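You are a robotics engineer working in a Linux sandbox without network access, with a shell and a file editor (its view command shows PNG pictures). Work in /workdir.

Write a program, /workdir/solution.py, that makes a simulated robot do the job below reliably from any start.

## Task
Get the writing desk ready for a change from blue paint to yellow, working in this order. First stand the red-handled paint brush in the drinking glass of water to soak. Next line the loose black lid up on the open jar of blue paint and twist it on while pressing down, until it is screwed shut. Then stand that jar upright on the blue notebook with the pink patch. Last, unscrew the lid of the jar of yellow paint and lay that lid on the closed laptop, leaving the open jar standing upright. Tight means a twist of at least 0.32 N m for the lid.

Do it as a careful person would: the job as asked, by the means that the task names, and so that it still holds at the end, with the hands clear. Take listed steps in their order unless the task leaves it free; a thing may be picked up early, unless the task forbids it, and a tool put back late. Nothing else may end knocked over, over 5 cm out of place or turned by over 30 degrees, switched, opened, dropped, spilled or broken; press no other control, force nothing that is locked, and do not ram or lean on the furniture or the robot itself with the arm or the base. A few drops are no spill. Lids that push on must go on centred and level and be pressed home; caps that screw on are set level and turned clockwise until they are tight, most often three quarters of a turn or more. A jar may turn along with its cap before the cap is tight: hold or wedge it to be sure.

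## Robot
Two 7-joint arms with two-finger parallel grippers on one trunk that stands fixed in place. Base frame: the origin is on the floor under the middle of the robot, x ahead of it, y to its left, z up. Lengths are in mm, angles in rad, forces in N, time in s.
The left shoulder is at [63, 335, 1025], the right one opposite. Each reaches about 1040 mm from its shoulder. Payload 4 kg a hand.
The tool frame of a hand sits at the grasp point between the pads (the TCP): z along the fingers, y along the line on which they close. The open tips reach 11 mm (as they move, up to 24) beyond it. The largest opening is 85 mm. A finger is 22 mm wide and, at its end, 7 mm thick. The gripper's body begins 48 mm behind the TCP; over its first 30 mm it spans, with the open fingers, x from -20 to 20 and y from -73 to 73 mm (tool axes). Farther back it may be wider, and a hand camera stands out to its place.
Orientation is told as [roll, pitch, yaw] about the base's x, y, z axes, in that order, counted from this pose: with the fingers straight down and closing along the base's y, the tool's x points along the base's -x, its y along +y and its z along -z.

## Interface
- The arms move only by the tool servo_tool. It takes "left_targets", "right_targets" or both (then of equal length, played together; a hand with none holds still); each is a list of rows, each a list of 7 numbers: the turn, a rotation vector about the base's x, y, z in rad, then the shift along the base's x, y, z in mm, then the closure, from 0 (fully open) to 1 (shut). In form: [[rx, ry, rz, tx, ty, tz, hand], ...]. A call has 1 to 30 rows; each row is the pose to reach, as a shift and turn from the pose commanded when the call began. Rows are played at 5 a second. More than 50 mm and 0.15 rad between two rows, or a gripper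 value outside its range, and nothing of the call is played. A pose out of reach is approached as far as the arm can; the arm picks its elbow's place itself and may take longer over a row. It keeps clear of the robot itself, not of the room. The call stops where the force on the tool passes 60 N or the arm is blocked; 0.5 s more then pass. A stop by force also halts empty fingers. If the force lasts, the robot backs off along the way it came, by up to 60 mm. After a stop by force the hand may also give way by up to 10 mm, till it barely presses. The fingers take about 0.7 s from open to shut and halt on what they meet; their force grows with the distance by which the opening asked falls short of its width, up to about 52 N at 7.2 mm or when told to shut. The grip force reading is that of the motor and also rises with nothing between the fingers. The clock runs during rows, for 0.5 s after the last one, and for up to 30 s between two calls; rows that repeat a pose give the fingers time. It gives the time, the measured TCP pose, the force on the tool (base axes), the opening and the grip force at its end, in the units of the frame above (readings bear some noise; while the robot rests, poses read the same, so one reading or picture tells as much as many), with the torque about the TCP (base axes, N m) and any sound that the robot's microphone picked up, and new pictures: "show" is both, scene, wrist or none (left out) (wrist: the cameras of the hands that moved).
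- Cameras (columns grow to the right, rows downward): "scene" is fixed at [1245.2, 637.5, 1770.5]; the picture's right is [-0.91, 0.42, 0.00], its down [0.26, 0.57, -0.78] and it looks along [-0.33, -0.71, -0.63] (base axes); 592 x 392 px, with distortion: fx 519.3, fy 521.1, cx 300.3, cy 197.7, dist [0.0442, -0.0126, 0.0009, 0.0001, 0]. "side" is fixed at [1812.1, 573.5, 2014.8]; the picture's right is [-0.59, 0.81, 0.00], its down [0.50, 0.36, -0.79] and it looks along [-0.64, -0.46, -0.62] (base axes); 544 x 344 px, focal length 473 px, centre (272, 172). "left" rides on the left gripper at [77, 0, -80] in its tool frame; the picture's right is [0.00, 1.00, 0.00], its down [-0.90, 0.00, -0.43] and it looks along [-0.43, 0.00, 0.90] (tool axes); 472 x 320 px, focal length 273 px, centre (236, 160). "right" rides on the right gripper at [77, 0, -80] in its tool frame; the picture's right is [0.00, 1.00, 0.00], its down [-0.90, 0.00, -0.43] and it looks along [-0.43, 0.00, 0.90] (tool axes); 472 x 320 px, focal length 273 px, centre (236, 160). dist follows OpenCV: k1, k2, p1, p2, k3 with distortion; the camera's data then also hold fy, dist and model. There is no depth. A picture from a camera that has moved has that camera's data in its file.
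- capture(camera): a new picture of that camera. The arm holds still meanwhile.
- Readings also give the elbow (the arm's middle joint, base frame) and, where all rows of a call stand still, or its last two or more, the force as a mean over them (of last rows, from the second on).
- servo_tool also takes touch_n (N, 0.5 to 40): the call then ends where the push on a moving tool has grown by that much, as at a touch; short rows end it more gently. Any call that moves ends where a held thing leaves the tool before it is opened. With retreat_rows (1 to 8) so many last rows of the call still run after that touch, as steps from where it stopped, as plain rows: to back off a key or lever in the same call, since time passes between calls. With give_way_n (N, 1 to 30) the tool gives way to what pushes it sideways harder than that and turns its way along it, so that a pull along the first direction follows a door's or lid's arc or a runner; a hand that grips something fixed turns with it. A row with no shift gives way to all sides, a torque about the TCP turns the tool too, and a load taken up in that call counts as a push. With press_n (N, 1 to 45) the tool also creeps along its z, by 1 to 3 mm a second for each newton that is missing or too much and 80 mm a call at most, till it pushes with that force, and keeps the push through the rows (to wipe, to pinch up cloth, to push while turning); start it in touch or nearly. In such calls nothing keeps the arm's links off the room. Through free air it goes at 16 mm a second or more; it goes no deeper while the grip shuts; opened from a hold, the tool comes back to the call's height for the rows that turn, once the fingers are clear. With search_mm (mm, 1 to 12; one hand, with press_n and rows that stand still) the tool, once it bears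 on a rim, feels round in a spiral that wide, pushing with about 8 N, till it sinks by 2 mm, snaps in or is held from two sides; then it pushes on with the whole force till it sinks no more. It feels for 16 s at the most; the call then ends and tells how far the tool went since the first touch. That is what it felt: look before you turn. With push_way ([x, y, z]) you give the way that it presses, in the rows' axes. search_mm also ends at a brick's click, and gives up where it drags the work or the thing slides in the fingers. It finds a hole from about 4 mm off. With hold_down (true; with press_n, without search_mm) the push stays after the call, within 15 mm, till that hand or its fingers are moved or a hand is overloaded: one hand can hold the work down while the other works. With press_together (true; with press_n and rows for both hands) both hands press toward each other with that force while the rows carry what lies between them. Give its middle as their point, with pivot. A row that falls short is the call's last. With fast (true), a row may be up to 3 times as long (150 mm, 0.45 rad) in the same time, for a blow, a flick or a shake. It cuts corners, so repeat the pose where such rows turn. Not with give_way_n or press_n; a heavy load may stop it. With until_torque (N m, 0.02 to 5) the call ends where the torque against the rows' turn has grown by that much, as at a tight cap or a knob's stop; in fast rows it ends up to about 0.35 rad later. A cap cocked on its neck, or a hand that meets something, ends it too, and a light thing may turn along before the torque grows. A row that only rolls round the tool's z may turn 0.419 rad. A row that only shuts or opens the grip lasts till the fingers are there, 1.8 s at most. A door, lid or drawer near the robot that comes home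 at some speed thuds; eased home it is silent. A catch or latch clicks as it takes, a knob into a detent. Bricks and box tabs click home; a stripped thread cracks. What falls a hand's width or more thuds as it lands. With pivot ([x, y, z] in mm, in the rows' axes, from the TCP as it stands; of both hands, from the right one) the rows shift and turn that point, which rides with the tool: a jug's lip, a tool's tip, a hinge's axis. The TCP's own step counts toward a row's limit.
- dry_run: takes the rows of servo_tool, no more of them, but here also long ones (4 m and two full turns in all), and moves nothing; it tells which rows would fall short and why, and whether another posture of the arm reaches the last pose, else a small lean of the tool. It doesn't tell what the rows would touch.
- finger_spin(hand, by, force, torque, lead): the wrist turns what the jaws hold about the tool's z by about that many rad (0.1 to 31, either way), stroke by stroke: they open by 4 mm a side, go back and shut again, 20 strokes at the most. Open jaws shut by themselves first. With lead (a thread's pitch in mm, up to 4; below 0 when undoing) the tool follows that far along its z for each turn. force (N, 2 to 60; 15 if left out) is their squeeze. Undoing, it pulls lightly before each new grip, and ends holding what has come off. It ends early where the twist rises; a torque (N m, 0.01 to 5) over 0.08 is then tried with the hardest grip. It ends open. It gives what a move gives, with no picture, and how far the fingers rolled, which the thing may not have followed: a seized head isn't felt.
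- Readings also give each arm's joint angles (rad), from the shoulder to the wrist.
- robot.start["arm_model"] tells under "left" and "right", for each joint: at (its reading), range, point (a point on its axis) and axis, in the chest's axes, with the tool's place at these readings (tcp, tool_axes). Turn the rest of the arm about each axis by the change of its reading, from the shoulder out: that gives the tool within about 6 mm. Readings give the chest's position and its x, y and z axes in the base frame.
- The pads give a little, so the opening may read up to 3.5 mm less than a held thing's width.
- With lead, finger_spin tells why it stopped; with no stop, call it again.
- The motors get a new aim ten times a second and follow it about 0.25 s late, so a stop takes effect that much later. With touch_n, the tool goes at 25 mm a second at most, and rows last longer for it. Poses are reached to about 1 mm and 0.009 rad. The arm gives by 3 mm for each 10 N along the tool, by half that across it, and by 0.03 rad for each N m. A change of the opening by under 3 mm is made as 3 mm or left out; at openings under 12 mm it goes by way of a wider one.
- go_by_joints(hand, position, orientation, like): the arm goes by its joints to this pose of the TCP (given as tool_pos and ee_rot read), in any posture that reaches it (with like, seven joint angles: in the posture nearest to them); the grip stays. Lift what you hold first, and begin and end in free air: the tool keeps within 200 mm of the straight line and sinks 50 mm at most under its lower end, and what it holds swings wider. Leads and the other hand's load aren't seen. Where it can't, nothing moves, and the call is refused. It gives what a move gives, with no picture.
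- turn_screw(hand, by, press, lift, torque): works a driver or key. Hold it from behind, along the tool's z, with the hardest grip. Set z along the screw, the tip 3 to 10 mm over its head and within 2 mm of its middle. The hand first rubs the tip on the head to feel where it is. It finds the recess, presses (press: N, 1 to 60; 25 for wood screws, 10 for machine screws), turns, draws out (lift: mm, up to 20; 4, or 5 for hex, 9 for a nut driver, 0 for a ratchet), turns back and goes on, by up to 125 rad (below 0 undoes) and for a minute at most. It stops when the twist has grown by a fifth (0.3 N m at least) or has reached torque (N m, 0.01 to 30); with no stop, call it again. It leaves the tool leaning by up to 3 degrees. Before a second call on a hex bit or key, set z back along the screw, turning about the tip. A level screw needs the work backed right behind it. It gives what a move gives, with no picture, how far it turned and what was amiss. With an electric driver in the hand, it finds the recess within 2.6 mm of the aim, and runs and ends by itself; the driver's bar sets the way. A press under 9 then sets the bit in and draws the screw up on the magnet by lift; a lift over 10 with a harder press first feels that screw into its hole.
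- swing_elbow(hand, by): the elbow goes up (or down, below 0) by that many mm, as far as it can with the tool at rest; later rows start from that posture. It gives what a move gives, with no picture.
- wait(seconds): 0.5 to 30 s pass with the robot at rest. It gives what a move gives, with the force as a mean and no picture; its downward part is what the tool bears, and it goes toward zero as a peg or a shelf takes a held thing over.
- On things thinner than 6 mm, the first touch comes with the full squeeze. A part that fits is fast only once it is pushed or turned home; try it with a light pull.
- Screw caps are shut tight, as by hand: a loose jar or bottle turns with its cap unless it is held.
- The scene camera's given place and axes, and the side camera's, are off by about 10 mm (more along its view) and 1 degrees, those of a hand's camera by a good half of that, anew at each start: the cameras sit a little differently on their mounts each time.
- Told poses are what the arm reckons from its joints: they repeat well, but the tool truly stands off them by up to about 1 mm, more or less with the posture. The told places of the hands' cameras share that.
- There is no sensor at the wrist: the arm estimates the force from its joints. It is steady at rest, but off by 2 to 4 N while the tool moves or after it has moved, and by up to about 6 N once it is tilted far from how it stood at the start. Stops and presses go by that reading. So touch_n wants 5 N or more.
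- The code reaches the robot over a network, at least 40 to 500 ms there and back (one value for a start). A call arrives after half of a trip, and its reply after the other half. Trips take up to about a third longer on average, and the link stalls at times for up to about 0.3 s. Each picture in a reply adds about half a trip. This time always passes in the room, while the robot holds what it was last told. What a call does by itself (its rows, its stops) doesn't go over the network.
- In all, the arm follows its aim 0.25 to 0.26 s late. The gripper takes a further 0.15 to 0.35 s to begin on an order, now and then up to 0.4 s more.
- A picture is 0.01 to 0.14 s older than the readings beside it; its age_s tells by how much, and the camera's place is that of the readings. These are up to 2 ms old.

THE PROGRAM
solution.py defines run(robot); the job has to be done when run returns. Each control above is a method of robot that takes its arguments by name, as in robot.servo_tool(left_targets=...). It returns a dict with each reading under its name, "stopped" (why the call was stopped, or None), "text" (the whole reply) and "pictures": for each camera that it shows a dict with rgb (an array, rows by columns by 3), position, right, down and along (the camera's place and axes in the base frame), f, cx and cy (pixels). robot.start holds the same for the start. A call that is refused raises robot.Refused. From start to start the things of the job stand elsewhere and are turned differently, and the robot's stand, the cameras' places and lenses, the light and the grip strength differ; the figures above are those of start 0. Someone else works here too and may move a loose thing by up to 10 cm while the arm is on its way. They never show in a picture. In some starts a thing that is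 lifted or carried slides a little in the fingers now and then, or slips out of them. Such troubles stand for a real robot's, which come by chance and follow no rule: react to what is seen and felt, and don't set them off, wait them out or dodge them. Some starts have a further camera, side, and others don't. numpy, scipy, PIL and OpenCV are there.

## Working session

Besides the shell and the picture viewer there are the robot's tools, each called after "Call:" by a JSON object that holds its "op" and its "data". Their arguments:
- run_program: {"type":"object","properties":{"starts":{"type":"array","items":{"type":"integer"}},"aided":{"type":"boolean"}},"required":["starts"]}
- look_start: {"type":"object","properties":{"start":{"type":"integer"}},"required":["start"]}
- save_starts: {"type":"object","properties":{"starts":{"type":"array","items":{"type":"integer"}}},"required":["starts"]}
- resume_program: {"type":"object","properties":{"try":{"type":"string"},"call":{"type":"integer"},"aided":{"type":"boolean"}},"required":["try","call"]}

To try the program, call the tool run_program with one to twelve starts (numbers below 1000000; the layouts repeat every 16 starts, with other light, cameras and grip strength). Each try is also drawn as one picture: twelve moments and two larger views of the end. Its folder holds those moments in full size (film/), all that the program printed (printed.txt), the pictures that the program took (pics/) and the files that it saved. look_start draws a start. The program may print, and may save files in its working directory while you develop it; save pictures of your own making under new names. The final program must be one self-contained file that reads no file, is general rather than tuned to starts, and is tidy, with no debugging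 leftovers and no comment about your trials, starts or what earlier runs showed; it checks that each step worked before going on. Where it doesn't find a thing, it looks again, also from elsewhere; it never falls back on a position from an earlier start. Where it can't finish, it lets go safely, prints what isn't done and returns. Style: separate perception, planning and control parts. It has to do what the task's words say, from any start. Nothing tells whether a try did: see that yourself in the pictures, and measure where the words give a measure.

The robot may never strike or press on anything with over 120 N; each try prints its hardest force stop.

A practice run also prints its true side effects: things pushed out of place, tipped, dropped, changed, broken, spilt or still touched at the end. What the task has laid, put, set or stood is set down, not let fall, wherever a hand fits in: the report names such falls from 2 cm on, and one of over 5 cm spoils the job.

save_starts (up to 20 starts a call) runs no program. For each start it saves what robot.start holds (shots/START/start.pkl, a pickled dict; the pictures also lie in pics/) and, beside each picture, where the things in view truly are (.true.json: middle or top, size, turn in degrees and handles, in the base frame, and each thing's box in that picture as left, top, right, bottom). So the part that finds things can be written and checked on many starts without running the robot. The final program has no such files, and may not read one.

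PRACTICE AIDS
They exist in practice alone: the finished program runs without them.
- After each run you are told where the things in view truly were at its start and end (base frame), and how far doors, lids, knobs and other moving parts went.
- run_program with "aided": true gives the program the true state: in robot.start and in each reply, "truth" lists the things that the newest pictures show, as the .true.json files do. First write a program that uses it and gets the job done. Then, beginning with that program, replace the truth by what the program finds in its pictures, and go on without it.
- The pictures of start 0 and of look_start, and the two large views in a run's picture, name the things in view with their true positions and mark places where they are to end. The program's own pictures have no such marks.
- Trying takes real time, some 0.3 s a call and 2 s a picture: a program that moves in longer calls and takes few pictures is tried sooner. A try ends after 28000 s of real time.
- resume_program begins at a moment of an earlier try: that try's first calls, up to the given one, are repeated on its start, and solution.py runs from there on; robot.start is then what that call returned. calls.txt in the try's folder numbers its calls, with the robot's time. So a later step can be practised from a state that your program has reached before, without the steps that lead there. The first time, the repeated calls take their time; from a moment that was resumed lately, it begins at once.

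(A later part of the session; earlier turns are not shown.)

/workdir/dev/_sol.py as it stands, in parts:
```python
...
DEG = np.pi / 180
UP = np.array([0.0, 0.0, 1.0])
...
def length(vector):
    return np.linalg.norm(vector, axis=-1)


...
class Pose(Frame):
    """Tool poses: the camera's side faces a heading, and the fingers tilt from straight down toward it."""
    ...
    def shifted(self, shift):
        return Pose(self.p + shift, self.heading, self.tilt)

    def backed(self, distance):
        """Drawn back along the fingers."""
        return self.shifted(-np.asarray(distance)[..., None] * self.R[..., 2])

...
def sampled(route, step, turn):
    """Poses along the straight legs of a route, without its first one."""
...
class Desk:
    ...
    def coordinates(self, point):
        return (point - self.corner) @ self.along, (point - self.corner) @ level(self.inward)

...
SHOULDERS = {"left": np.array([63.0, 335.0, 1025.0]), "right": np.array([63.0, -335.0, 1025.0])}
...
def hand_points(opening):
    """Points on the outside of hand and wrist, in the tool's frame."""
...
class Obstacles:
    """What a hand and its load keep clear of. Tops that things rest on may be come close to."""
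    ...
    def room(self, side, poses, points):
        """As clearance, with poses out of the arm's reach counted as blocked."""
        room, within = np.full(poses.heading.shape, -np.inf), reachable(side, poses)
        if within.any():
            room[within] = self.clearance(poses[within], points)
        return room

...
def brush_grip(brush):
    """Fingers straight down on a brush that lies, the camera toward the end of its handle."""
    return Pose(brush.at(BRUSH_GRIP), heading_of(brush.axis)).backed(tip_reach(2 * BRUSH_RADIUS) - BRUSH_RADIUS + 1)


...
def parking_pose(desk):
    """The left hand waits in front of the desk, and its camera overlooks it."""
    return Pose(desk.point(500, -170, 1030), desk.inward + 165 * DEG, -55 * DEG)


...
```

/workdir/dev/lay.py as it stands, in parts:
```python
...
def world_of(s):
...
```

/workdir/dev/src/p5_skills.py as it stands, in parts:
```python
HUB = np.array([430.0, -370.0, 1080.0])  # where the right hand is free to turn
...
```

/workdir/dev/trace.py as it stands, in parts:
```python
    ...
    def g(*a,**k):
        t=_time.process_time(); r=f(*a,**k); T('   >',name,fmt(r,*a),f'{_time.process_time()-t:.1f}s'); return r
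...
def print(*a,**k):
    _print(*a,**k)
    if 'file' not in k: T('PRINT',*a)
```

```bash
cd /workdir/dev/src; cat p4_control.py p5_skills.py
```

```text
# ======================================================================================
# Control: moving, gripping, feeling and looking
# ======================================================================================

FINGERS_DOWN = np.diag([-1.0, 1.0, -1.0])  # the tool's axes at zero roll, pitch and yaw
MOST_ROWS = 30
FAST, SLOW, CREEP = 35.0, 12.0, 1.5  # mm a row


class Rig:
    """The robot with its two arms and its latest readings."""

    def __init__(self, robot):
        self.robot, self.readings = robot, dict(robot.start)
        self.left, self.right = Arm(self, "left", 135 * DEG), Arm(self, "right", -30 * DEG)

    def call(self, control, **arguments):
        try:
            reply = getattr(self.robot, control)(**arguments)
        except self.robot.Refused as refusal:
            raise Trouble(f"{control} was refused: {refusal}") from refusal
        self.readings.update(reply)
        return reply

    def other(self, arm):
        return self.right if arm is self.left else self.left

    def view(self, arm, picture):
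        """A picture of this arm's camera, without what the hands hide."""
        other = self.other(arm)
        boxes = corners_of(hand_boxes(arm.opening)[:FINGER_BOXES])
        others = corners_of(np.r_[hand_boxes(other.opening), WRIST_BOXES])
        return View(picture, [*arm.pose.to_base(boxes), *other.pose.to_base(others)], arm.calibration)


class Arm:
    def __init__(self, rig, side, middle_heading):
        self.rig, self.side, self.middle_heading = rig, side, middle_heading
        self.closure, self.calibration = 0.0, None

    def read(self, name):
        return np.array(self.rig.readings[f"{self.side}_{name}"], float)

    @property
    def opening(self):
        return float(self.read("grip_width"))

    @property
    def frame(self):
        return Frame(self.read("tool_pos"), Rotation.from_euler("xyz", self.read("ee_rot")).as_matrix() @ FINGERS_DOWN)

    @property
    def pose(self):
        frame = self.frame
        heading = self.middle_heading + wrapped(heading_of(frame.R[:, 1]) + np.pi / 2 - self.middle_heading)
        return Pose(frame.p, heading, np.arctan2(frame.R[2, 0], -frame.R[2, 2]))

    def look(self):
        return self.rig.view(self, self.rig.call("capture", camera=self.side)["pictures"][self.side])

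    def rows(self, poses):
        here = self.frame
        turns = Rotation.from_matrix(poses.R @ here.R.T).as_rotvec()
        return np.c_[turns, poses.p - here.p, np.full(len(turns), self.closure)].tolist()

    def play(self, rows, **options):
        """Gives the reason for which the rows were stopped, or None."""
        return self.rig.call("servo_tool", **{f"{self.side}_targets": rows}, **options)["stopped"]

    def follow(self, route, step, turn=0.12, **options):
        """Go along the waypoints. Gives the reason of a stop, or None."""
        poses = sampled([self.pose, *route], step, turn)
        for first in range(0, len(poses.p), MOST_ROWS):
            stop = self.play(self.rows(poses[first:first + MOST_ROWS]), **options)
            if stop:
                return stop
        return None

    def move(self, *route, step=SLOW, within=4.0):
        """Go along the waypoints and end within so many mm of the last one."""
        goal = route[-1]
        for waypoints in (route, [goal], [goal]):
            stop = self.follow(waypoints, step)
            if stop:
                raise Trouble(f"the {self.side} hand was {stop}")
            miss = max(length(self.frame.p - goal.p), 60 * length(self.frame.R - goal.R).max())
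            if miss < within:
                return
        if miss > 4.0:
            raise Trouble(f"the {self.side} hand fell {miss:.0f} mm short")

    def jump(self, pose, like):
        """Go by joints, into the posture nearest to the given angles."""
        angles = Rotation.from_matrix(pose.R @ FINGERS_DOWN).as_euler("xyz")
        self.rig.call("go_by_joints", hand=self.side, position=pose.p.tolist(), orientation=angles.tolist(), like=like)
        self.move(pose)

    def open_to(self, opening):
        self.closure = 1 - opening / FULL_OPENING
        self.play([[0.0] * 6 + [self.closure]] * 2)

    def grasp(self, width, tolerance=3.5):
        """Shut the fingers on something of this width."""
        self.open_to(0.0)
        if abs(self.opening - width) > tolerance:
            raise Trouble(f"the {self.side} hand grips {self.opening:.0f} mm instead of {width:.0f}")

    @property
    def holding(self):
        return self.closure == 1 and self.opening > 2.5

    def creep(self, rise, force=6.0):
        """Go slowly up or down. Tells whether something stopped the hand on the way."""
        held = self.holding
        stop = self.follow([self.pose.shifted(rise * UP)], CREEP, touch_n=force)
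        if held and not self.holding:
            raise Trouble(f"the {self.side} hand lost what it held")
        return stop is not None

    def touch_down(self, height):
        """Go down until the hand bears on something. Gives how far over the expected height that is."""
        above = np.inf
        while self.creep(min(height - 7 - self.pose.p[2], -4)):
            before, above = above, self.pose.p[2] - height
            if above < 3 or before - above < 1:
                return above
        raise Trouble(f"the {self.side} hand felt nothing where it expected to")

    def twist(self, axis, angle, step, **options):
        """Turn about the vertical through a point, following a thread. Tells whether it was stopped."""
        turns = np.linspace(0, angle, 1 + min(MOST_ROWS, int(np.ceil(abs(angle) / step))))[1:]
        poses = self.pose.turned(turns, axis).shifted(THREAD_PITCH * turns[:, None] / (2 * np.pi) * UP)
        return self.play(self.rows(poses), **options) is not None


HUB = np.array([430.0, -370.0, 1080.0])  # where the right hand is free to turn
RIGHT_POSTURE = [0.2, 0.1, 0.4, 1.6, -0.1, 1.4, -0.3]  # at the hub, with the wrist unwound
LEFT_POSTURE = [0.8, 1.0, 0.3, 1.8, 0.0, -1.0, 2.5]  # with the elbow inward, high over the chair
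VANTAGES = (  # the place looked at (along, deep), the hand's heading and tilt, the camera's distance
    [(130, 100, -10, 25, 400), (350, 170, -45, 45, 420), (370, 200, 40, 25, 400), (520, 170, 10, 35, 410),
     (720, 220, 15, 52, 480)],
    [(110, 60, 30, 20, 420), (300, 250, 5, 40, 440), (430, 80, -30, 25, 410), (560, 260, -15, 55, 500),
     (660, 110, 45, 42, 440)])
TIGHT, SNUG = 0.55, 0.4  # N m; the lid is turned until it stands the first, well over the 0.32 asked


@dataclass
class Load:
    """What the right hand carries: its name, its outline in the tool's frame, and where it was taken."""
    name: str
    points: np.ndarray
    origin: Pose


class Hands:
    """What the two hands can do together, and what they know of the desk."""

    def __init__(self, robot):
        self.rig = Rig(robot)
        self.left, self.right = self.rig.left, self.rig.right
        self.world, self.load = World(), None

    def obstacles(self, arm, *without):
        other = self.rig.other(arm)
        return Obstacles(self.world, without, (other.pose, other.opening))

    def travel(self, arm, goal, *without, within=4.0):
        points = hand_points(round(arm.opening))
        if arm is self.right and self.load:
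            points, without = np.r_[points, self.load.points], (*without, self.load.name)
        arm.move(*plan_travel(arm.side, arm.pose, goal, self.obstacles(arm, *without), points), step=FAST, within=within)

    def get_ready(self):
        """Find the desk, bring both arms into their postures and calibrate the left camera."""
        views = [self.rig.view(arm, self.rig.robot.start["pictures"][arm.side]) for arm in (self.left, self.right)]
        for heading in (-180, -105, -30):
            self.right.move(Pose(HUB, heading * DEG), step=FAST)
            if self.world.desk is None:
                views.append(self.right.look())
                self.world.desk = find_desk(views)
        if self.world.desk is None:
            raise Trouble("the desk is not to be seen")
        park, views = parking_pose(self.world.desk), []
        self.left.jump(park, LEFT_POSTURE)
        for along, rise, turn, tilt in ((-90, 30, 25, 10), (0, 70, 5, 20), (70, 20, -10, 5), (0, 0, 0, 0)):
            self.left.move(Pose(park.p + along * self.world.desk.along + rise * UP, park.heading + turn * DEG,
                                park.tilt + tilt * DEG), step=FAST)
            views.append(self.left.look())
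        self.left.calibration = calibrate(views)

    def unwind_wrist(self):
        joints = self.right.read("joint angles")
        if abs(joints[4]) > 1.5 or joints[5] < 0:
            self.travel(self.right, Pose(HUB, -30 * DEG))
            self.right.jump(Pose(HUB, -30 * DEG), RIGHT_POSTURE)

    def survey(self, wanted):
        """Look the desk over, from further places if one of the wanted things does not show."""
        self.right.open_to(FULL_OPENING)
        self.unwind_wrist()
        views = []
        for vantages in VANTAGES:
            for along, deep, heading, tilt, distance in vantages:
                self.travel(self.right, looking_pose(self.world.desk.point(along, deep), heading * DEG, tilt * DEG, distance))
                views.append(self.right.look())
            if self.right.calibration is None:
                self.right.calibration = calibrate(views)
                views = [View(view.picture, view.blockers, self.right.calibration) for view in views]
                self.world.desk = find_desk(views) or self.world.desk
            world = find_things(views, self.world)
            missing = [name for name in wanted(world) if getattr(world, name) is None]
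            if not missing:
                self.world = world
                return
        raise Trouble("there is no sign of the " + " and the ".join(missing).replace("_", " "))

    def look_again(self, name, radius=8.0):
        """Make sure that a round thing is still in its place, and measure that from nearby."""
        foot = find_again([self.right.look()], self.world, name, radius)
        if foot is None:
            raise Trouble(f"the {name.replace('_', ' ')} is no longer where it was")
        shift = foot - getattr(self.world, name)
        setattr(self.world, name, foot)
        return shift

    def take(self, name, handle, grip):
        """Take hold of a round thing with the right hand."""
        self.right.open_to(handle.opening)
        self.travel(self.right, grip.backed(STANDOFF))
        grip = grip.shifted(self.look_again(name))
        self.right.move(grip.backed(STANDOFF - 15), grip, within=0.8)
        self.right.grasp(handle.width)
        self.load = Load(name, grip.to_own(outline_of(name, getattr(self.world, name))), grip)

    def release(self, opening):
        """Open the right hand and draw it back."""
        self.right.open_to(opening)
        self.load = None
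        self.right.move(self.right.pose.backed(STANDOFF))

    def plan_carry(self, name, cost_of):
        return plan_carry(self.world, name, cost_of, self.obstacles(self.right, name), self.load and self.right.pose)

    def carry(self, name, cost_of):
        """Set a round thing down at a place that cost_of rates well. Tells whether there was one."""
        carry = self.plan_carry(name, cost_of)
        if carry is None:
            return False
        height = carry.grip.p[2] + carry.foot[2] - getattr(self.world, name)[2]
        if not self.load:
            self.take(name, carry.handle, carry.grip)
        self.right.move(self.right.pose.shifted((carry.route[0].p[2] - self.right.pose.p[2]) * UP), *carry.route[1:],
                        carry.route[-1].shifted((height + 16 - carry.route[-1].p[2]) * UP))
        self.right.touch_down(height)
        setattr(self.world, name, carry.foot)
        self.release(carry.handle.opening)
        return True

    def hold_jar(self, name, station):
        """Steady a jar with the left hand, under the eye of the right one, and measure where it then is."""
        self.right.open_to(LID_OPENING)
        self.travel(self.right, neck_grip(getattr(self.world, name), np.mean(station.sweep), station.tilt).backed(STANDOFF))
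        self.left.open_to(JAR_OPENING)
        self.travel(self.left, station.hold.backed(STANDOFF))
        hold = station.hold.shifted(self.look_again(name))
        self.left.move(hold.backed(STANDOFF - 15), hold, within=0.8)
        self.left.grasp(JAR_HANDLES[0].width)
        self.look_again(name)

    def free_jar(self):
        """Open the left hand and park it."""
        park = parking_pose(self.world.desk)
        if self.left.closure == 1:
            self.left.open_to(JAR_OPENING)
        if self.left.pose.p[2] < MAT_Z + 60:
            self.left.move(self.left.pose.backed(STANDOFF))
        if length(self.left.pose.p - park.p) > 30:
            self.travel(self.left, park)
            self.left.jump(park, LEFT_POSTURE)

    def seat_lid(self, jar):
        """Set the held lid on a jar so that it sinks over the neck."""
        pose = self.right.pose
        seated = neck_grip(jar, pose.heading, pose.tilt).shifted(3 * UP)
        self.right.move(seated.shifted(18 * UP), within=0.5)
        above = self.right.touch_down(seated.p[2])
        if above > 4:
            self.right.play([[0.0] * 6 + [1.0]] * 2, press_n=10, search_mm=6)
            above = self.right.pose.p[2] - seated.p[2]
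        if abs(above) > 4:
            raise Trouble("the lid does not sink onto the jar's neck")

    def regrip_lid(self, jar, heading, tilt, rise):
        """Take the lid on a jar anew, at another heading."""
        self.right.open_to(REGRIP_OPENING)
        self.right.move(*neck_grip(jar, np.linspace(self.right.pose.heading, heading, 7)[1:], tilt).shifted(rise * UP),
                        within=1.5)
        self.right.grasp(LID_HANDLE.width)

    def screw_on(self, jar, station):
        """Press the seated lid down and turn it clockwise until it is tight. Gives the angle turned."""
        turned, snug = 0.0, False
        while turned < 3 * np.pi:
            start = self.right.pose.heading
            angle, step, torque = (max(station.sweep[0] - start, -0.6), 0.025, TIGHT) if snug else (station.sweep[0] - start, 0.08, SNUG)
            stopped = self.right.twist(jar, angle, step, press_n=10, push_way=(-UP).tolist(), until_torque=torque)
            turned += start - self.right.pose.heading
            if not self.right.holding:
                raise Trouble("the lid has left the fingers")
            if stopped and snug:
                return turned
            snug = stopped
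            self.regrip_lid(jar, station.sweep[1], station.tilt, 1.0)
        raise Trouble("the lid turns without getting tight")

    def unscrew(self, jar, station):
        """Turn the lid counterclockwise until a light pull lifts it off."""
        self.travel(self.right, neck_grip(jar, station.sweep[0], station.tilt).backed(STANDOFF))
        self.right.move(neck_grip(jar, station.sweep[0], station.tilt), within=0.8)
        self.right.grasp(LID_HANDLE.width)
        turned = 0.0
        while turned < 5 * np.pi:
            start = self.right.pose.heading
            self.right.twist(jar, station.sweep[1] - start, 0.08)
            turned += max(self.right.pose.heading - start, 0.2)
            grip = self.right.pose
            if turned > 1.7 * np.pi and not self.right.creep(18, force=8):
                self.world.lid = lid_on(jar) + (self.right.pose.p[2] - grip.p[2] + 3) * UP
                self.load = Load("lid", self.right.pose.to_own(outline_of("lid", self.world.lid)), grip)
                return
            self.regrip_lid(jar, station.sweep[0], station.tilt, min(3.0, THREAD_PITCH * turned / (2 * np.pi)))
        raise Trouble("the lid does not come off")

    def take_brush(self):
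        """Pick the lying brush up by its handle. Gives it in the tool's frame."""
        self.right.open_to(BRUSH_OPENING)
        self.travel(self.right, brush_grip(self.world.brush).backed(STANDOFF))
        brush = find_brush_again([self.right.look()], self.world.brush)
        if brush is None:
            raise Trouble("the brush is no longer where it was")
        grip = brush_grip(brush)
        self.right.move(grip.backed(STANDOFF - 15), grip.backed(12), within=0.8)
        self.right.move(grip, step=4.0, within=0.8)
        self.right.grasp(6.0)
        held = brush.mapped(grip.to_own)
        self.world.brush, self.load = brush, Load("brush", held.at(np.linspace(0, BRUSH_LENGTH, 25)), grip)
        self.right.move(grip.shifted(60 * UP))
        return held

    def hover_over_glass(self, lean, held):
        """Bring the brush over the glass, wherever that is by then. Gives the brush as it is then held."""
        for _ in range(3):
            hover = soaking_pose(self.world.glass, max(lean, -15 * DEG), held).shifted(BRUSH_HOVER * UP)
            self.travel(self.right, hover.shifted(-170 * level(hover.heading)))
            glass = find_again([self.right.look(), self.left.look()], self.world, "glass", 130)
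            if glass is None:
                raise Trouble("the glass is not to be seen")
            self.travel(self.right, hover.shifted(glass - self.world.glass))
            self.world.glass, view = glass, self.left.look()
            held = find_held_brush(view, self.right.frame, held)
            if held is None:
                raise Trouble("the brush is not to be seen in the hand")
            now = find_again([view], self.world, "glass", 130)
            if now is None or apart(now, glass) < 15:
                return held
            self.world.glass = now
        raise Trouble("the glass does not stay in one place")

    def let_go(self):
        """Put back what the right hand carries and draw both hands clear."""
        if self.load and self.right.holding:
            origin = self.load.origin
            if apart(self.right.pose.p, origin.p) > 8:
                self.travel(self.right, origin.shifted(30 * UP))
            self.right.touch_down(origin.p[2])
        if self.right.pose.p[2] < MAT_Z + 200:
            self.release(min(FULL_OPENING, self.right.opening + 16) if self.right.holding else max(self.right.opening, 20))
        self.load = None
        self.free_jar()
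```

```bash
cd /workdir/dev; cat src/p6_job.py; cat trace.py; cat build.sh tr.sh lay.py lib.py
```

```text
# ======================================================================================
# The job
# ======================================================================================

class Job:
    ATTEMPTS = 5  # for each step

    def __init__(self, robot):
        self.hands = Hands(robot)
        self.lid_tight = self.lid_laid = False
        self.steps = [("stand the brush in the glass", self.brush_soaks, self.soak_brush),
                      ("screw the lid onto the blue jar", lambda: self.lid_tight, self.close_blue_jar),
                      ("stand the blue jar on the notebook", self.jar_on_notebook, self.shelve_blue_jar),
                      ("lay the yellow jar's lid on the laptop", self.yellow_jar_open, self.open_yellow_jar)]

    @property
    def world(self):
        return self.hands.world

    def brush_soaks(self):
        return self.world.brush is not None and self.world.brush.standing

    def jar_on_notebook(self):
        return self.lid_tight and self.world.notebook.inset(self.world.blue_jar) > JAR_RADIUS

    def yellow_jar_open(self):
        return self.lid_laid and "yellow_jar" not in self.world.capped

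    def wanted(self, world):
        """The things that have to show on the desk."""
        jar = "yellow_jar" if self.lid_tight else "blue_jar"
        loose = ["lid"] if jar not in world.capped and not self.lid_laid else []
        return ["notebook", "laptop", "brush", "glass", "blue_jar", "yellow_jar", *loose]

    def find_station(self, name, tilts):
        """Make room, as far as needed, for both hands to work on a jar."""
        def fetched():
            return plan_station(self.world, name, tilts) or (
                self.hands.carry(name, lambda feet: station_costs(self.world, name, tilts, feet))
                and plan_station(self.world, name, tilts))

        station = fetched()
        if not station and self.world.lid is not None and self.world.notebook.inset(self.world.lid) < 0:
            station = self.hands.carry("lid", lambda feet: slab_costs(self.world.notebook, feet)) and fetched()
        if not station and not self.brush_soaks():
            station = self.hands.carry("glass", lambda feet: glass_costs(self.world, name, feet)) and fetched()
        if not station:
            raise Trouble(f"there is no room to work on the {name.replace('_', ' ')}")
        return station

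    def soak_brush(self):
        hands = self.hands
        if not self.lid_tight:
            self.find_station("blue_jar", [0.0])
        lean = plan_lean(self.world, self.world.brush.mapped(brush_grip(self.world.brush).to_own))
        held = hands.hover_over_glass(lean, hands.take_brush())
        goal = soaking_pose(self.world.glass, lean, held)
        hands.right.move(goal.shifted(BRUSH_HOVER * UP), within=1.5)
        if hands.right.follow([goal], 5.0, touch_n=7) and hands.right.pose.p[2] > goal.p[2] + 15:
            hands.right.move(goal.shifted(BRUSH_HOVER * UP))
            raise Trouble("the brush does not go into the glass")
        self.world.brush = held.mapped(hands.right.frame.to_base)
        hands.release(BRUSH_OPENING)

    def close_blue_jar(self):
        hands, station = self.hands, self.find_station("blue_jar", [0.0])
        hands.hold_jar("blue_jar", station)
        jar = self.world.blue_jar
        if "blue_jar" in self.world.capped:
            hands.unscrew(jar, station)
        else:
            grips = free_grips(UPRIGHT_LID_HANDLE, self.world.lid, hands.obstacles(hands.right, "lid"))
            if not grips:
                raise Trouble("there is no room to take the lid")
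            hands.take("lid", LID_HANDLE, grips[0])
        hands.travel(hands.right, neck_grip(jar, station.sweep[1], 0.0).shifted(30 * UP))
        hands.seat_lid(jar)
        hands.load, self.world.lid, self.world.capped = None, None, self.world.capped | {"blue_jar"}
        if hands.screw_on(jar, station) < 0.5 * np.pi:
            raise Trouble("the lid is stuck askew on the jar")
        self.lid_tight = True
        hands.release(LID_OPENING)
        hands.free_jar()

    def shelve_blue_jar(self):
        if not self.hands.carry("blue_jar", lambda feet: slab_costs(self.world.notebook, feet)):
            raise Trouble("there is no way for the blue jar to the notebook")

    def open_yellow_jar(self):
        hands = self.hands
        if "yellow_jar" in self.world.capped:
            enough = tilt_for_laptop(self.world)
            station = self.find_station("yellow_jar", sorted(np.arange(0, 37, 6) * DEG, key=lambda tilt: (tilt < enough, tilt)))
            hands.hold_jar("yellow_jar", station)
            hands.unscrew(self.world.yellow_jar, station)
            self.world.capped -= {"yellow_jar"}
            hands.free_jar()

        def lay_lid():
            return hands.carry("lid", lambda feet: slab_costs(self.world.laptop, feet))

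        if not (lay_lid() or hands.carry("lid", lambda feet: regrip_costs(self.world, feet)) and lay_lid()):
            raise Trouble("there is no way for the lid to the laptop")
        self.lid_laid = True

    def undone(self):
        return [(words, action) for words, done, action in self.steps if not done()]

    def work(self):
        """Do the first step that is not done and look the desk over, until none is left."""
        self.hands.get_ready()
        self.hands.survey(self.wanted)
        attempts = {words: 0 for words, _, _ in self.steps}
        while self.undone():
            words, action = self.undone()[0]
            attempts[words] += 1
            if attempts[words] > self.ATTEMPTS:
                raise Trouble(f"{self.ATTEMPTS} attempts to {words} have failed")
            try:
                action()
            except Trouble as trouble:
                print(f"While trying to {words}: {trouble}.")
                self.hands.let_go()
            self.hands.survey(self.wanted)


def run(robot):
    job = Job(robot)
    try:
        job.work()
        print("All steps are done.")
    except Trouble as trouble:
        print(f"Stopping: {trouble}.")
        print("Not done: " + "; ".join(words for words, _ in job.undone()) + ".")


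# ---- dev trace
import time as _time, sys as _sys
_call=Rig.call; _n=[0]; _t0=_time.time()
def T(*a):
    with open('trace.txt','a') as f: print(*a,file=f)
def _f(x,d=1): return '['+' '.join(f'{v:.{d}f}' for v in np.ravel(x))+']'
def _truth(rig,reply):
    for t in reply.get('truth') or []:
        if t['name'] in('lid','paint jar','paint brush','drinking glass'): T('      truth',t['name'],t.get('centre'),t.get('yaw'),t.get('tilt'))
def _traced(self,control,**a):
    fr=_sys._getframe(1); names=[]
    while fr and fr.f_code.co_name!='run': names.append(fr.f_code.co_name); fr=fr.f_back
    try: r=_call(self,control,**a)
    except Trouble as e: T('REFUSED',control,e); raise
    _n[0]+=1; side=a.get('hand') or a.get('camera') or('left' if 'left_targets' in a else 'right')
    who='/'.join(n for n in names[::-1] if n not in('play','follow','do','attempt'))
    if control=='capture': T(_n[0],who,side); _truth(self,r); return r
    if control=='dry_run': T(_n[0],who,r['text'][:200]); return r
    arm=getattr(self,side); P=arm.pose; o=self.left if arm is self.right else self.right
    opts={k:v for k,v in a.items() if not k.endswith('targets') and k not in('like','position','orientation','hand')}
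    T(_n[0],f"{r.get('clock')}",who,side[0].upper(),len(a.get(side+'_targets',[])),opts or '',_f(P.p),f'h{P.heading/DEG:.1f} t{P.tilt/DEG:.1f} w{arm.opening:.1f}','F',_f(arm.read('ft_force'),0),'Tz',_f(arm.read('ft_torque')[2],2),'oTz',_f(o.read('ft_torque')[2],2),'q',_f(arm.read('joint angles'),1),(r['stopped'] or '')[:90],*[l for l in r['text'].split('\n') if 'sound' in l or 'heard' in l or 'search' in l])
    return r
Rig.call=_traced
def _wrap(name,fmt):
    f=globals()[name]
    def g(*a,**k):
        t=_time.process_time(); r=f(*a,**k); T('   >',name,fmt(r,*a),f'{_time.process_time()-t:.1f}s'); return r
    globals()[name]=g
_o=lambda x:None if x is None else _f(x)
def _w(w,*a): return f"{set(w.capped)} "+' '.join(f'{n} {_o(getattr(w,n))}' for n in('glass','blue_jar','yellow_jar','lid'))+f" brush {w.brush and _f(w.brush.at(120))+_f(w.brush.axis,2)} nb {w.notebook and _f(w.notebook.top)} lap {w.laptop and _f(w.laptop.top)}"
_wrap('find_things',_w); _wrap('find_again',lambda r,v,w,n,rad:f'{n} {_o(r)}'); _wrap('calibrate',lambda r,v:_f(r.mount))
_wrap('find_held_brush',lambda r,v,h,held:f'{r and _f(r.tip)+_f(r.axis,2)} expected {_f(held.tip)}'); _wrap('find_brush_again',lambda r,*a:r and _f(r.at(120))+_f(r.axis,2))
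_wrap('plan_carry',lambda c,w,n,*a:c and f'{n} {c.handle.grip.__name__} h{c.grip.heading/DEG:.0f} t{c.grip.tilt/DEG:.0f} lift{c.route[0].p[2]-c.grip.p[2]:.0f} to {_f(c.foot)}')
_print=print
def print(*a,**k):
    _print(*a,**k)
    if 'file' not in k: T('PRINT',*a)
#!/bin/bash
# build.sh [extra files...] -> solution.py ; with no args: final build
cd /workdir/dev; cat src/p*.py "$@" > /workdir/solution.py; python3 -m py_compile /workdir/solution.py && wc -l /workdir/solution.py
#!/bin/bash
# tr.sh RUN FROM TO : compact trace without truth lines
grep -v "^      truth" /workdir/runs/$1*/trace.txt | sed -n "${2:-1},${3:-999}p" | sed -e 's/work\///; s/soak_brush/SB/; s/close_blue_jar/CB/; s/open_yellow_jar/OY/; s/shelve_blue_jar/SH/; s/find_station\/fetched\///; s/stopped in row/@/; s/ (right hand)//; s/ (left hand)//; s/the force on the tool changed by as much as was asked.*/TOUCH/; s/the torque grew by the amount asked.*/TORQUE/' | if [ -z "$Q" ]; then sed -e 's/ q \[[^]]*\]//'; else cat; fi | cut -c1-${W:-230}
from lib import *
def world_of(s):
    T=truth(s%16); f=lambda n,g=lambda t:True:[t for t in T if t['name']==n and g(t)]
    C=lambda t,z=761.:at_height(t.get('centre',t.get('top')),z)
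    nb=f('notebook')[0]; desk=Desk(np.zeros(3),-45*DEG); desk.corner=at_height(C(nb)-120*desk.along-135*level(desk.inward),760)
    lap=f('laptop')[0]; W=World(desk,Slab(C(nb,772),nb['yaw']*DEG,NOTEBOOK_SIZE),Slab(C(lap,778),lap['yaw']*DEG,LAPTOP_SIZE))
    W.glass=C((f('drinking glass')+f('water glass')+[dict(centre=[825,-371,0])])[0]); W.lid=desk.point(280,81); W.yellow_jar=desk.point(510,90)
    W.blue_jar=C([t for t in f('paint jar') if apart(C(t),W.yellow_jar)>10][0]); W.brush=Brush(desk.point(75,-42,776.2),desk.point(75,198,776.2)); W.capped=frozenset(['yellow_jar'])
    r=np.random.default_rng(s)
    while s>=16:
        W.glass=desk.point(r.uniform(315,505),r.uniform(120,285)); W.blue_jar=desk.point(r.uniform(330,510),r.uniform(50,305))
        if min(apart(W.glass,W.blue_jar),apart(W.glass,W.yellow_jar),apart(W.glass,W.lid))>98 and min(apart(W.blue_jar,W.yellow_jar),apart(W.blue_jar,W.lid))>74 and W.laptop.inset(W.glass)<-60 and W.laptop.inset(W.blue_jar)<-48: break
    return W
def plan_all(W,tag=''):
    import time
    t=time.time(); ab=lambda p:'(%d,%d)'%tuple(int(round(float(x))) for x in W.desk.coordinates(p))
    sc=lambda c,n:f'[{n} {c.handle.grip.__name__[:-5]} h{c.grip.heading/DEG:.0f} t{c.grip.tilt/DEG:.0f} z{c.route[0].p[2]-c.grip.p[2]:.0f}>{ab(c.foot)}]'
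    ss=lambda st:f'(H{st.hold.heading/DEG-135:.0f} t{st.tilt/DEG:.0f} {st.sweep[0]/DEG:.0f}..{st.sweep[1]/DEG:.0f})'
    park=(parking_pose(W.desk),78); O=lambda *n:Obstacles(W,n,park)
    o=f'{tag} g{ab(W.glass)} b{ab(W.blue_jar)}'
    def carry(name,cost,tag,g=None):
        nonlocal o
        c=plan_carry(W,name,cost,O(name),g)
        if c: o+=sc(c,tag); setattr(W,name,c.foot)
        return c
    def station(name,tilts):
        fetch=lambda:plan_station(W,name,tilts) or(carry(name,lambda f:station_costs(W,name,tilts,f),'fetch') and plan_station(W,name,tilts))
        st=fetch()
        if not st and W.lid is not None and carry('lid',lambda f:slab_costs(W.notebook,f),'clear'): st=fetch()
        if not st and not W.brush.standing and carry('glass',lambda f:glass_costs(W,name,f),'GLASS'): st=fetch()
        return st
    try:
        st=station('blue_jar',[0.]); o+=ss(st)
        h=plan_lean(W,W.brush.mapped(brush_grip(W.brush).to_own)); tip=W.glass+9*UP-20*level(h); W.brush=Brush(tip,tip+240*unit(W.glass+125*UP+35*level(h)-tip))
        o+=f' lean{h/DEG:.0f}'
        st=station('blue_jar',[0.]); o+=ss(st); W.lid=None; W.capped|={'blue_jar'}
        carry('blue_jar',lambda f:slab_costs(W.notebook,f),'shelve').foot
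        need=tilt_for_laptop(W); tilts=sorted(np.arange(0,37,6)*DEG,key=lambda t:(t<need,t)); st=station('yellow_jar',tilts); o+=f' need{need/DEG:.0f}'+ss(st)
        W.lid=lid_on(W.yellow_jar)+20*UP; g=lid_grip(W.lid,st.sweep[1],st.tilt)
        c=carry('lid',lambda f:slab_costs(W.laptop,f),'lay',g)
        if not c:
            carry('lid',lambda f:regrip_costs(W,f),'regrip',g).foot; c=carry('lid',lambda f:slab_costs(W.laptop,f),'lay')
        o+=f' in{W.laptop.inset(c.foot):.0f}'
    except (Trouble,AttributeError) as e: o+=f' FAIL {e}'
    print(o,round(time.time()-t),flush=True)
if __name__=='__main__':
    import sys
    for s in map(int,sys.argv[1:]): plan_all(world_of(s),s)
import glob,sys,types
src=''.join(open(f).read() for f in sorted(glob.glob('/workdir/dev/src/p*.py')))
open('/workdir/dev/_sol.py','w').write(src)
from _sol import *
from ds import *
np.set_printoptions(precision=1,suppress=True,linewidth=170)
CAM=Frame([77.,0,-80],np.array([[0,1,0],[-0.9026,0,-0.4305],[-0.4305,0,0.9026]]).T)
def hand_of(c):
    R=np.stack([c['right'],c['down'],c['along']],-1)@CAM.R.T; return Frame(c['position']-R@CAM.p,R)
def view(c,w=85,mount=None):
    return View(c,list(hand_of(c).to_base(corners_of(hand_boxes(w)[:7]))),mount)
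```

```bash
cd /workdir; dev/tr.sh 014_start7 1 200 | tail -42; ls runs/014_start15/pics | head -50; cat dev/common.py dev/sh.py
```

```text
51 107.0 survey/open_to R 2  [835.0 -228.3 1080.5] h14.9 t52.0 w85.3 F [0 1 2] Tz [-0.01] oTz [-0.56] 
52 110.4 survey/travel/move R 13  [492.9 -502.7 1056.2] h-9.7 t25.1 w85.3 F [1 -0 2] Tz [-0.08] oTz [-0.44] 
53 survey/look right
54 114.2 survey/travel/move R 7  [632.9 -306.0 1045.0] h-45.3 t44.7 w85.3 F [1 -1 1] Tz [-0.12] oTz [-0.41] 
55 survey/look right
56 118.2 survey/travel/move R 13  [741.0 -430.5 1056.0] h40.5 t25.1 w85.3 F [-1 1 2] Tz [-0.26] oTz [-0.35] 
57 survey/look right
58 120.3 survey/travel/move R 5  [766.3 -295.9 1055.9] h9.7 t35.2 w85.3 F [0 0 2] Tz [0.01] oTz [-0.40] 
59 survey/look right
60 122.6 survey/travel/move R 3  [835.9 -227.1 1080.5] h14.9 t51.9 w85.3 F [1 -0 3] Tz [0.01] oTz [-0.44] 
61 survey/look right
   > find_things {'yellow_jar'} glass [717.5 -434.3 761.0] blue_jar [653.4 -309.2 761.0] yellow_jar [785.8 -232.7 761.0] lid [616.3 -387.8 761.0] brush [467.8 -531.5 776.2][0.71 -0.71 0.00] nb [543.1 -541.3 772.0] lap [998.9 -318.
62 131.9 SB/take_brush/open_to R 2  [835.9 -227.4 1080.5] h15.0 t51.9 w25.6 F [1 -0 3] Tz [0.02] oTz [-0.44] 
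PRINT While trying to stand the brush in the glass: there is no free way for the right hand.
63 134.5 survey/open_to R 2  [835.9 -227.4 1080.4] h15.0 t51.9 w85.0 F [1 -0 3] Tz [0.01] oTz [-0.44] 
64 137.8 survey/travel/move R 13  [492.8 -502.2 1056.3] h-9.9 t25.3 w85.0 F [0 -0 -0] Tz [-0.07] oTz [-0.32] 
65 survey/look right
66 141.1 survey/travel/move R 7  [632.5 -304.0 1045.8] h-45.2 t44.8 w85.0 F [1 1 -0] Tz [-0.16] oTz [-0.18] 
67 survey/look right
68 144.8 survey/travel/move R 13  [740.8 -431.3 1055.9] h40.3 t24.9 w85.0 F [0 1 1] Tz [-0.14] oTz [-0.27] 
69 survey/look right
70 147.0 survey/travel/move R 5  [767.7 -296.7 1056.3] h9.7 t35.0 w85.0 F [1 0 1] Tz [-0.13] oTz [-0.38] 
71 survey/look right
72 148.9 survey/travel/move R 3  [835.3 -228.7 1079.8] h15.2 t51.9 w85.0 F [-1 -1 1] Tz [0.06] oTz [-0.30] 
73 survey/look right
   > find_things {'yellow_jar'} glass [717.5 -434.8 761.0] blue_jar [653.1 -309.1 761.0] yellow_jar [785.8 -232.4 761.0] lid [616.1 -387.7 761.0] brush [467.8 -531.5 776.2][0.71 -0.71 0.00] nb [543.1 -541.0 772.0] lap [998.6 -317.
74 157.8 SB/take_brush/open_to R 2  [835.0 -228.2 1080.6] h15.1 t52.1 w25.9 F [-0 -1 1] Tz [0.16] oTz [-0.31] 
PRINT While trying to stand the brush in the glass: there is no free way for the right hand.
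75 160.8 survey/open_to R 2  [835.0 -228.2 1080.6] h15.1 t52.1 w85.0 F [-0 -1 1] Tz [0.16] oTz [-0.31] 
76 164.2 survey/travel/move R 13  [492.0 -502.7 1055.4] h-10.0 t25.1 w85.0 F [1 -0 1] Tz [0.13] oTz [-0.14] 
77 survey/look right
78 167.3 survey/travel/move R 7  [633.4 -305.0 1046.3] h-45.2 t44.9 w85.0 F [0 -2 -2] Tz [0.04] oTz [-0.15] 
79 survey/look right
80 171.1 survey/travel/move R 13  [740.8 -430.2 1056.0] h40.2 t25.1 w85.0 F [-0 1 2] Tz [-0.19] oTz [-0.11] 
81 survey/look right
82 173.2 survey/travel/move R 5  [766.6 -296.7 1056.1] h9.9 t34.8 w85.0 F [-1 -1 2] Tz [-0.10] oTz [-0.19] 
83 survey/look right
84 175.2 survey/travel/move R 3  [835.8 -227.2 1080.0] h14.9 t52.0 w85.0 F [1 -0 2] Tz [0.03] oTz [-0.33] 
85 survey/look right
   > find_things {'yellow_jar'} glass [719.2 -435.3 761.0] blue_jar [653.1 -309.1 761.0] yellow_jar [785.8 -232.4 761.0] lid [616.1 -387.7 761.0] brush [467.8 -531.1 776.2][0.71 -0.71 0.00] nb [542.8 -541.0 772.0] lap [998.6 -317.
PRINT Stopping: 5 attempts to stand the brush in the glass have failed.
PRINT Not done: stand the brush in the glass; screw the lid onto the blue jar; stand the blue jar on the notebook; lay the yellow jar's lid on the laptop.
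000_left.json
000_left.png
000_right.json
000_right.png
000_scene.json
000_scene.png
000_side.json
000_side.png
002_right.json
002_right.png
010_left.json
010_left.png
012_left.json
012_left.png
015_left.json
015_left.png
017_left.json
017_left.png
020_right.json
020_right.png
023_right.json
023_right.png
026_right.json
026_right.png
028_right.json
028_right.png
030_right.json
030_right.png
034_right.json
034_right.png
046_right.json
046_right.png
054_right.json
054_right.png
055_left.json
055_left.png
057_left.json
057_left.png
070_right.json
070_right.png
072_right.json
072_right.png
075_right.json
075_right.png
077_right.json
077_right.png
079_right.json
079_right.png
084_right.json
084_right.png
import pickle, json, glob, os, numpy as np, cv2
def load(s): return pickle.load(open(f'/workdir/shots/{s}/start.pkl','rb'))
def truth(s):
    out=[]
    for f in sorted(glob.glob(f'/workdir/shots/{s}/pics/*.true.json')):
        for t in json.load(open(f))['things']:
            k=(t['name'],tuple(t.get('centre',t.get('top'))))
            if k not in [o[0] for o in out]: out.append((k,t))
    return [o[1] for o in out]
def sheet(ims,cols,path,scale=1):
    h=max(i.shape[0] for i in ims); w=max(i.shape[1] for i in ims)
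    rows=(len(ims)+cols-1)//cols
    S=np.zeros((rows*h,cols*w,3),np.uint8)
    for k,i in enumerate(ims):
        if i.ndim==2: i=np.dstack([i]*3)
        S[k//cols*h:k//cols*h+i.shape[0],k%cols*w:k%cols*w+i.shape[1]]=i
    if scale!=1: S=cv2.resize(S,None,fx=scale,fy=scale,interpolation=cv2.INTER_CUBIC)
    cv2.imwrite(path,S[...,::-1])
def pic(path):
    d=json.load(open(path[:-4]+'.json')); 
    for k in('position','right','down','along'): d[k]=np.array(d[k])
    d['rgb']=cv2.imread(path)[...,::-1].copy(); return d
def proj(c,P):
    P=np.asarray(P,float)-c['position']; z=P@c['along']
    x,y=P@c['right']/z,P@c['down']/z
    if 'dist' in c:
        k1,k2,p1,p2,_=c['dist']; r=x*x+y*y; g=1+k1*r+k2*r*r
        x,y=x*g+2*p1*x*y+p2*(r+2*x*x), y*g+p1*(r+2*y*y)+2*p2*x*y
    return np.stack([c['cx']+c['f']*x,c['cy']+c.get('fy',c['f'])*y],-1)
def ortho(c,o,a,b,ar,br,res=1.0,grid=None,gamma=1):
    A,Bb=np.meshgrid(np.arange(ar[0],ar[1],res),np.arange(br[0],br[1],res))
    P=np.array(o)+A[...,None]*np.array(a)+Bb[...,None]*np.array(b)
    uv=proj(c,P).astype(np.float32)-0.5
    im=cv2.remap(c['rgb'],uv[...,0],uv[...,1],cv2.INTER_CUBIC)
    if gamma!=1: im=(255*(im/255.)**gamma).astype(np.uint8)
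    if grid:
        for x in range(int(np.ceil(ar[0]/grid))*grid,int(ar[1]),grid):
            i=int((x-ar[0])/res); im[:,i]=im[:,i]*0.6+np.array([0,100,0]); cv2.putText(im,str(x),(i+1,10),0,0.33,(255,255,0),1)
        for y in range(int(np.ceil(br[0]/grid))*grid,int(br[1]),grid):
            i=int((y-br[0])/res); im[i]=im[i]*0.6+np.array([0,100,0]); cv2.putText(im,str(y),(1,i-1),0,0.33,(255,255,0),1)
    return im
import sys,glob,cv2
from common import *
# usage: sh.py out cols scale files...
out,cols,scale=sys.argv[1],int(sys.argv[2]),float(sys.argv[3])
ims=[]
for f in sys.argv[4:]:
    im=cv2.imread(f)[...,::-1].copy()
    cv2.putText(im,os.path.basename(f)[:-4],(3,12),0,0.4,(255,255,0),1)
    ims.append(im)
sheet(ims,cols,'/workdir/view/'+out+'.png',scale)
```

```bash
cd /workdir; dev/tr.sh 014_start15 24 200 | head -70; ls runs/014_start15 runs/014_start15/film
```

```text
23 survey/look right
24 40.7 survey/travel/move R 3  [870.2 -191.0 1080.9] h15.0 t52.1 w85.2 F [-2 0 2] Tz [-0.24] oTz [-0.25] 
25 survey/look right
   > calibrate [-2.9 -5.5 7.8 1.1 1.0 6.5] 0.5s
   > find_things {'yellow_jar'} glass [829.8 -444.5 761.0] blue_jar [752.6 -315.3 761.0] yellow_jar [820.6 -197.6 761.0] lid [650.5 -352.1 761.0] brush [503.2 -494.2 776.2][0.71 -0.70 0.00] nb [576.2 -503.5 772.0] lap [1061.1 -291
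   > plan_carry blue_jar jar_grip h-10 t0 lift16 to [723.1 -285.4 761.0] 6.5s
26 56.4 SB/carry/take/open_to R 2  [870.2 -190.8 1080.9] h14.9 t52.1 w78.4 F [-2 0 2] Tz [-0.25] oTz [-0.23] 
27 59.6 SB/carry/take/travel/move R 9  [752.6 -314.4 887.0] h-9.7 t0.3 w78.0 F [0 0 3] Tz [0.09] oTz [-0.15] 
28 SB/carry/take/look_again/look right
   > find_again blue_jar [752.7 -315.2 761.0] 0.0s
29 62.4 SB/carry/take/move R 9  [752.9 -315.1 798.0] h-9.7 t-0.3 w78.4 F [-3 1 2] Tz [0.09] oTz [-0.16] 
30 64.4 SB/carry/take/grasp/open_to R 2  [752.8 -315.4 797.8] h-10.1 t-0.3 w59.2 F [-3 1 1] Tz [0.13] oTz [-0.21] 
31 67.1 SB/carry/move R 10  [722.9 -285.0 814.2] h-9.8 t0.0 w59.2 F [-1 -3 -0] Tz [0.08] oTz [-0.19] 
32 70.7 SB/carry/touch_down/creep R 16 {'touch_n': 6.0} [723.3 -285.1 798.4] h-9.8 t0.0 w59.2 F [-2 -0 2] Tz [0.10] oTz [-0.15] @ 14: TOUCH
33 72.2 SB/carry/release/open_to R 2  [723.3 -285.1 798.5] h-9.8 t0.0 w78.8 F [-2 -0 2] Tz [0.10] oTz [-0.16] 
34 74.5 SB/carry/release/move R 8  [722.8 -285.0 888.5] h-9.8 t0.0 w78.8 F [-3 1 1] Tz [0.00] oTz [-0.18] 
35 76.3 SB/take_brush/open_to R 2  [722.9 -284.9 888.5] h-9.8 t0.0 w26.4 F [-3 1 1] Tz [0.00] oTz [-0.16] 
36 78.8 SB/take_brush/travel/move R 9  [541.9 -532.7 887.5] h-44.8 t0.3 w26.4 F [-1 0 2] Tz [-0.03] oTz [-0.19] 
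37 SB/take_brush/look right
   > find_brush_again [502.5 -493.4 776.2][0.71 -0.71 0.00] 0.1s
38 81.5 SB/take_brush/move R 8  [541.6 -532.6 809.2] h-45.2 t-0.2 w26.4 F [-1 -1 2] Tz [0.07] oTz [-0.18] 
39 82.8 SB/take_brush/move R 3  [541.4 -532.8 797.2] h-45.2 t-0.4 w26.4 F [-1 0 2] Tz [0.07] oTz [-0.21] 
40 84.5 SB/take_brush/grasp/open_to R 2  [541.2 -532.6 798.1] h-45.2 t-0.3 w8.4 F [-2 1 1] Tz [0.04] oTz [-0.18] 
41 86.2 SB/take_brush/move R 5  [541.8 -531.8 857.3] h-44.7 t0.2 w8.4 F [-1 -1 0] Tz [-0.03] oTz [-0.17] 
42 90.1 SB/hover_over_glass/travel/move R 12  [683.6 -406.8 1086.9] h-15.1 t75.1 w8.4 F [-3 -2 1] Tz [0.29] oTz [-0.21] 
43 SB/hover_over_glass/look right
44 SB/hover_over_glass/look left
   > find_again glass [810.4 -407.8 761.0] 0.1s
45 92.4 SB/hover_over_glass/travel/move R 5  [830.2 -412.8 1087.0] h-15.1 t75.0 w8.4 F [-2 -1 1] Tz [0.16] oTz [-0.20] 
46 SB/hover_over_glass/look left
   > find_held_brush [-167.5 0.0 26.8][1.00 0.00 -0.00] expected [-175.0 0.0 21.3] 0.7s
   > find_again glass [813.9 -399.8 761.0] 0.0s
47 94.8 SB/move R 3  [821.0 -415.4 1082.4] h-34.7 t74.7 w8.4 F [-2 -0 1] Tz [-0.05] oTz [-0.22] 
48 101.3 SB R 29 {'touch_n': 7} [820.5 -414.7 941.3] h-35.0 t74.9 w8.4 F [-3 2 5] Tz [0.22] oTz [-0.23] 
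49 102.8 SB/release/open_to R 2  [820.5 -414.7 941.3] h-35.1 t74.8 w26.0 F [-2 -1 3] Tz [0.32] oTz [-0.24]  heard: thud
50 105.1 SB/release/move R 8  [749.5 -364.4 965.2] h-35.1 t75.0 w26.0 F [-0 -2 3] Tz [0.07] oTz [-0.21] 
51 107.7 survey/open_to R 2  [749.8 -364.1 965.1] h-35.1 t75.0 w85.2 F [-1 -2 3] Tz [0.16] oTz [-0.24] 
52 110.6 survey/unwind_wrist/travel/move R 11  [430.1 -370.2 1079.8] h-29.8 t0.0 w85.2 F [-1 1 -1] Tz [-0.06] oTz [-0.33] 
53 113.1 survey/unwind_wrist/jump R 0  [430.5 -369.9 1079.7] h-29.9 t-0.1 w85.2 F [-1 0 -1] Tz [0.10] oTz [-0.18] 
54 114.0 survey/unwind_wrist/jump/move R 1  [429.4 -369.4 1080.9] h-29.9 t-0.1 w85.2 F [-1 0 -1] Tz [0.00] oTz [-0.17] 
55 115.7 survey/travel/move R 5  [528.4 -467.8 1056.0] h-10.0 t25.0 w85.2 F [-2 2 0] Tz [-0.26] oTz [-0.16] 
56 survey/look right
57 118.6 survey/travel/move R 7  [668.0 -268.8 1045.1] h-45.3 t45.3 w85.2 F [1 0 1] Tz [-0.22] oTz [-0.13] 
58 survey/look right
59 122.2 survey/travel/move R 13  [777.0 -396.1 1056.7] h40.1 t24.9 w85.2 F [-3 1 2] Tz [-0.19] oTz [-0.26] 
60 survey/look right
61 124.9 survey/travel/move R 5  [802.6 -263.6 1054.8] h10.0 t35.2 w85.2 F [-1 1 0] Tz [-0.24] oTz [-0.26] 
62 survey/look right
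63 126.5 survey/travel/move R 3  [872.9 -193.7 1080.4] h14.8 t51.7 w85.2 F [-2 -0 3] Tz [-0.36] oTz [-0.29] 
64 survey/look right
   > find_things {'yellow_jar'} glass [838.3 -457.6 761.0] blue_jar [723.9 -284.3 761.0] yellow_jar [820.5 -197.7 761.0] lid [650.6 -352.2 761.0] brush [870.4 -394.8 765.2][0.74 -0.68 0.00] nb [576.5 -503.8 772.0] lap [1060.7 -291
65 139.8 SB/take_brush/open_to R 2  [872.8 -193.6 1080.3] h14.8 t51.8 w26.0 F [-3 0 3] Tz [-0.33] oTz [-0.29] 
PRINT While trying to stand the brush in the glass: there is no free way for the right hand.
66 141.8 survey/open_to R 2  [872.8 -193.7 1080.3] h14.8 t51.8 w84.8 F [-3 0 3] Tz [-0.33] oTz [-0.29] 
67 145.9 survey/travel/move R 13  [528.0 -466.3 1056.1] h-9.8 t25.2 w84.8 F [-2 0 2] Tz [-0.09] oTz [-0.28] 
68 survey/look right
69 148.7 survey/travel/move R 7  [669.3 -268.9 1046.3] h-45.2 t44.7 w84.8 F [-3 -2 1] Tz [0.46] oTz [-0.27] 
70 survey/look right
71 153.1 survey/travel/move R 13  [775.1 -396.3 1057.4] h40.1 t25.2 w84.8 F [-2 -0 1] Tz [-0.03] oTz [-0.31] 
72 survey/look right
73 155.2 survey/travel/move R 5  [803.4 -262.5 1055.6] h10.2 t35.3 w84.8 F [-2 -0 1] Tz [-0.11] oTz [-0.16] 
74 survey/look right
75 157.6 survey/travel/move R 3  [872.4 -194.8 1080.3] h14.6 t51.5 w84.8 F [-2 0 3] Tz [-0.32] oTz [-0.17] 
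76 survey/look right
   > find_things {'yellow_jar'} glass [838.1 -457.4 761.0] blue_jar [723.7 -284.3 761.0] yellow_jar [820.6 -197.6 761.0] lid [650.5 -352.1 761.0] brush [870.2 -394.6 765.2][0.74 -0.68 0.00] nb [576.5 -503.8 772.0] lap [1061.1 -291
77 171.1 SB/take_brush/open_to R 2  [872.6 -194.7 1079.3] h14.6 t51.5 w26.0 F [-2 0 4] Tz [-0.32] oTz [-0.20] 
PRINT While trying to stand the brush in the glass: there is no free way for the right hand.
78 173.7 survey/open_to R 2  [872.7 -193.7 1079.3] h14.6 t51.5 w85.2 F [-2 -0 4] Tz [-0.29] oTz [-0.17] 
79 177.2 survey/travel/move R 13  [527.5 -467.3 1056.3] h-10.0 t25.4 w85.2 F [0 -0 1] Tz [-0.04] oTz [-0.22] 
80 survey/look right
runs/014_start15:
calls.txt
film
film.png
pics
printed.txt
solution.py
trace.txt

runs/014_start15/film:
00_0s.png
01_17s.png
02_36s.png
03_62s.png
04_76s.png
05_90s.png
06_114s.png
07_140s.png
08_158s.png
09_180s.png
10_233s.png
11_250s.png
```

```bash
cd /workdir/dev; cat > t9.py <<'E'
from lay import *
W=world_of(7); park=(parking_pose(W.desk),85); O=Obstacles(W,(),park)
s=Pose([835.9,-227.4,1080.5],15*DEG,52*DEG); g=brush_grip(W.brush).backed(90); pts=hand_points(26)
print(g.p,W.desk.coordinates(g.p),O.room('right',s,pts),O.room('right',g,pts), length(g.backed(309.3).p-SHOULDERS['right']))
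for r in ([g],[Pose(HUB,-30*DEG),g],[g.shifted(190*UP),g]):
    P=sampled([s,*r],30,0.2); print(O.room('right',P,pts))
E
python3 t9.py; python3 sh.py a 2 2 ../runs/014_start15/pics/054_right.png ../runs/014_start15/pics/055_left.png ../runs/014_start15/pics/057_left.png ../runs/014_start15/pics/017_left.png
```

```text
[ 507.8 -571.4  887.5] (np.float64(74.99999999999997), np.float64(132.99999999999994)) 20.0 2.5042724609375 532.1824357575342
[20.  20.  20.  20.  20.  20.  20.  20.  20.  20.  20.  16.6 12.2 15.6  9.7  3.9 -2.7  2.5]
[20.  20.  20.  20.  20.  20.  20.  20.  20.  20.  20.  20.  20.  20.  20.  20.  20.  20.  20.  20.  20.  20.  20.   7.6  2.5]
[ 20.   20.   20.   20.   20.   20.   20.   20.   20.   20.    5.1  -1.9  -8.5 -14.6 -20.2 -25.  -25.  -25.  -25.  -11.  -11.  -11.    2.5]
```

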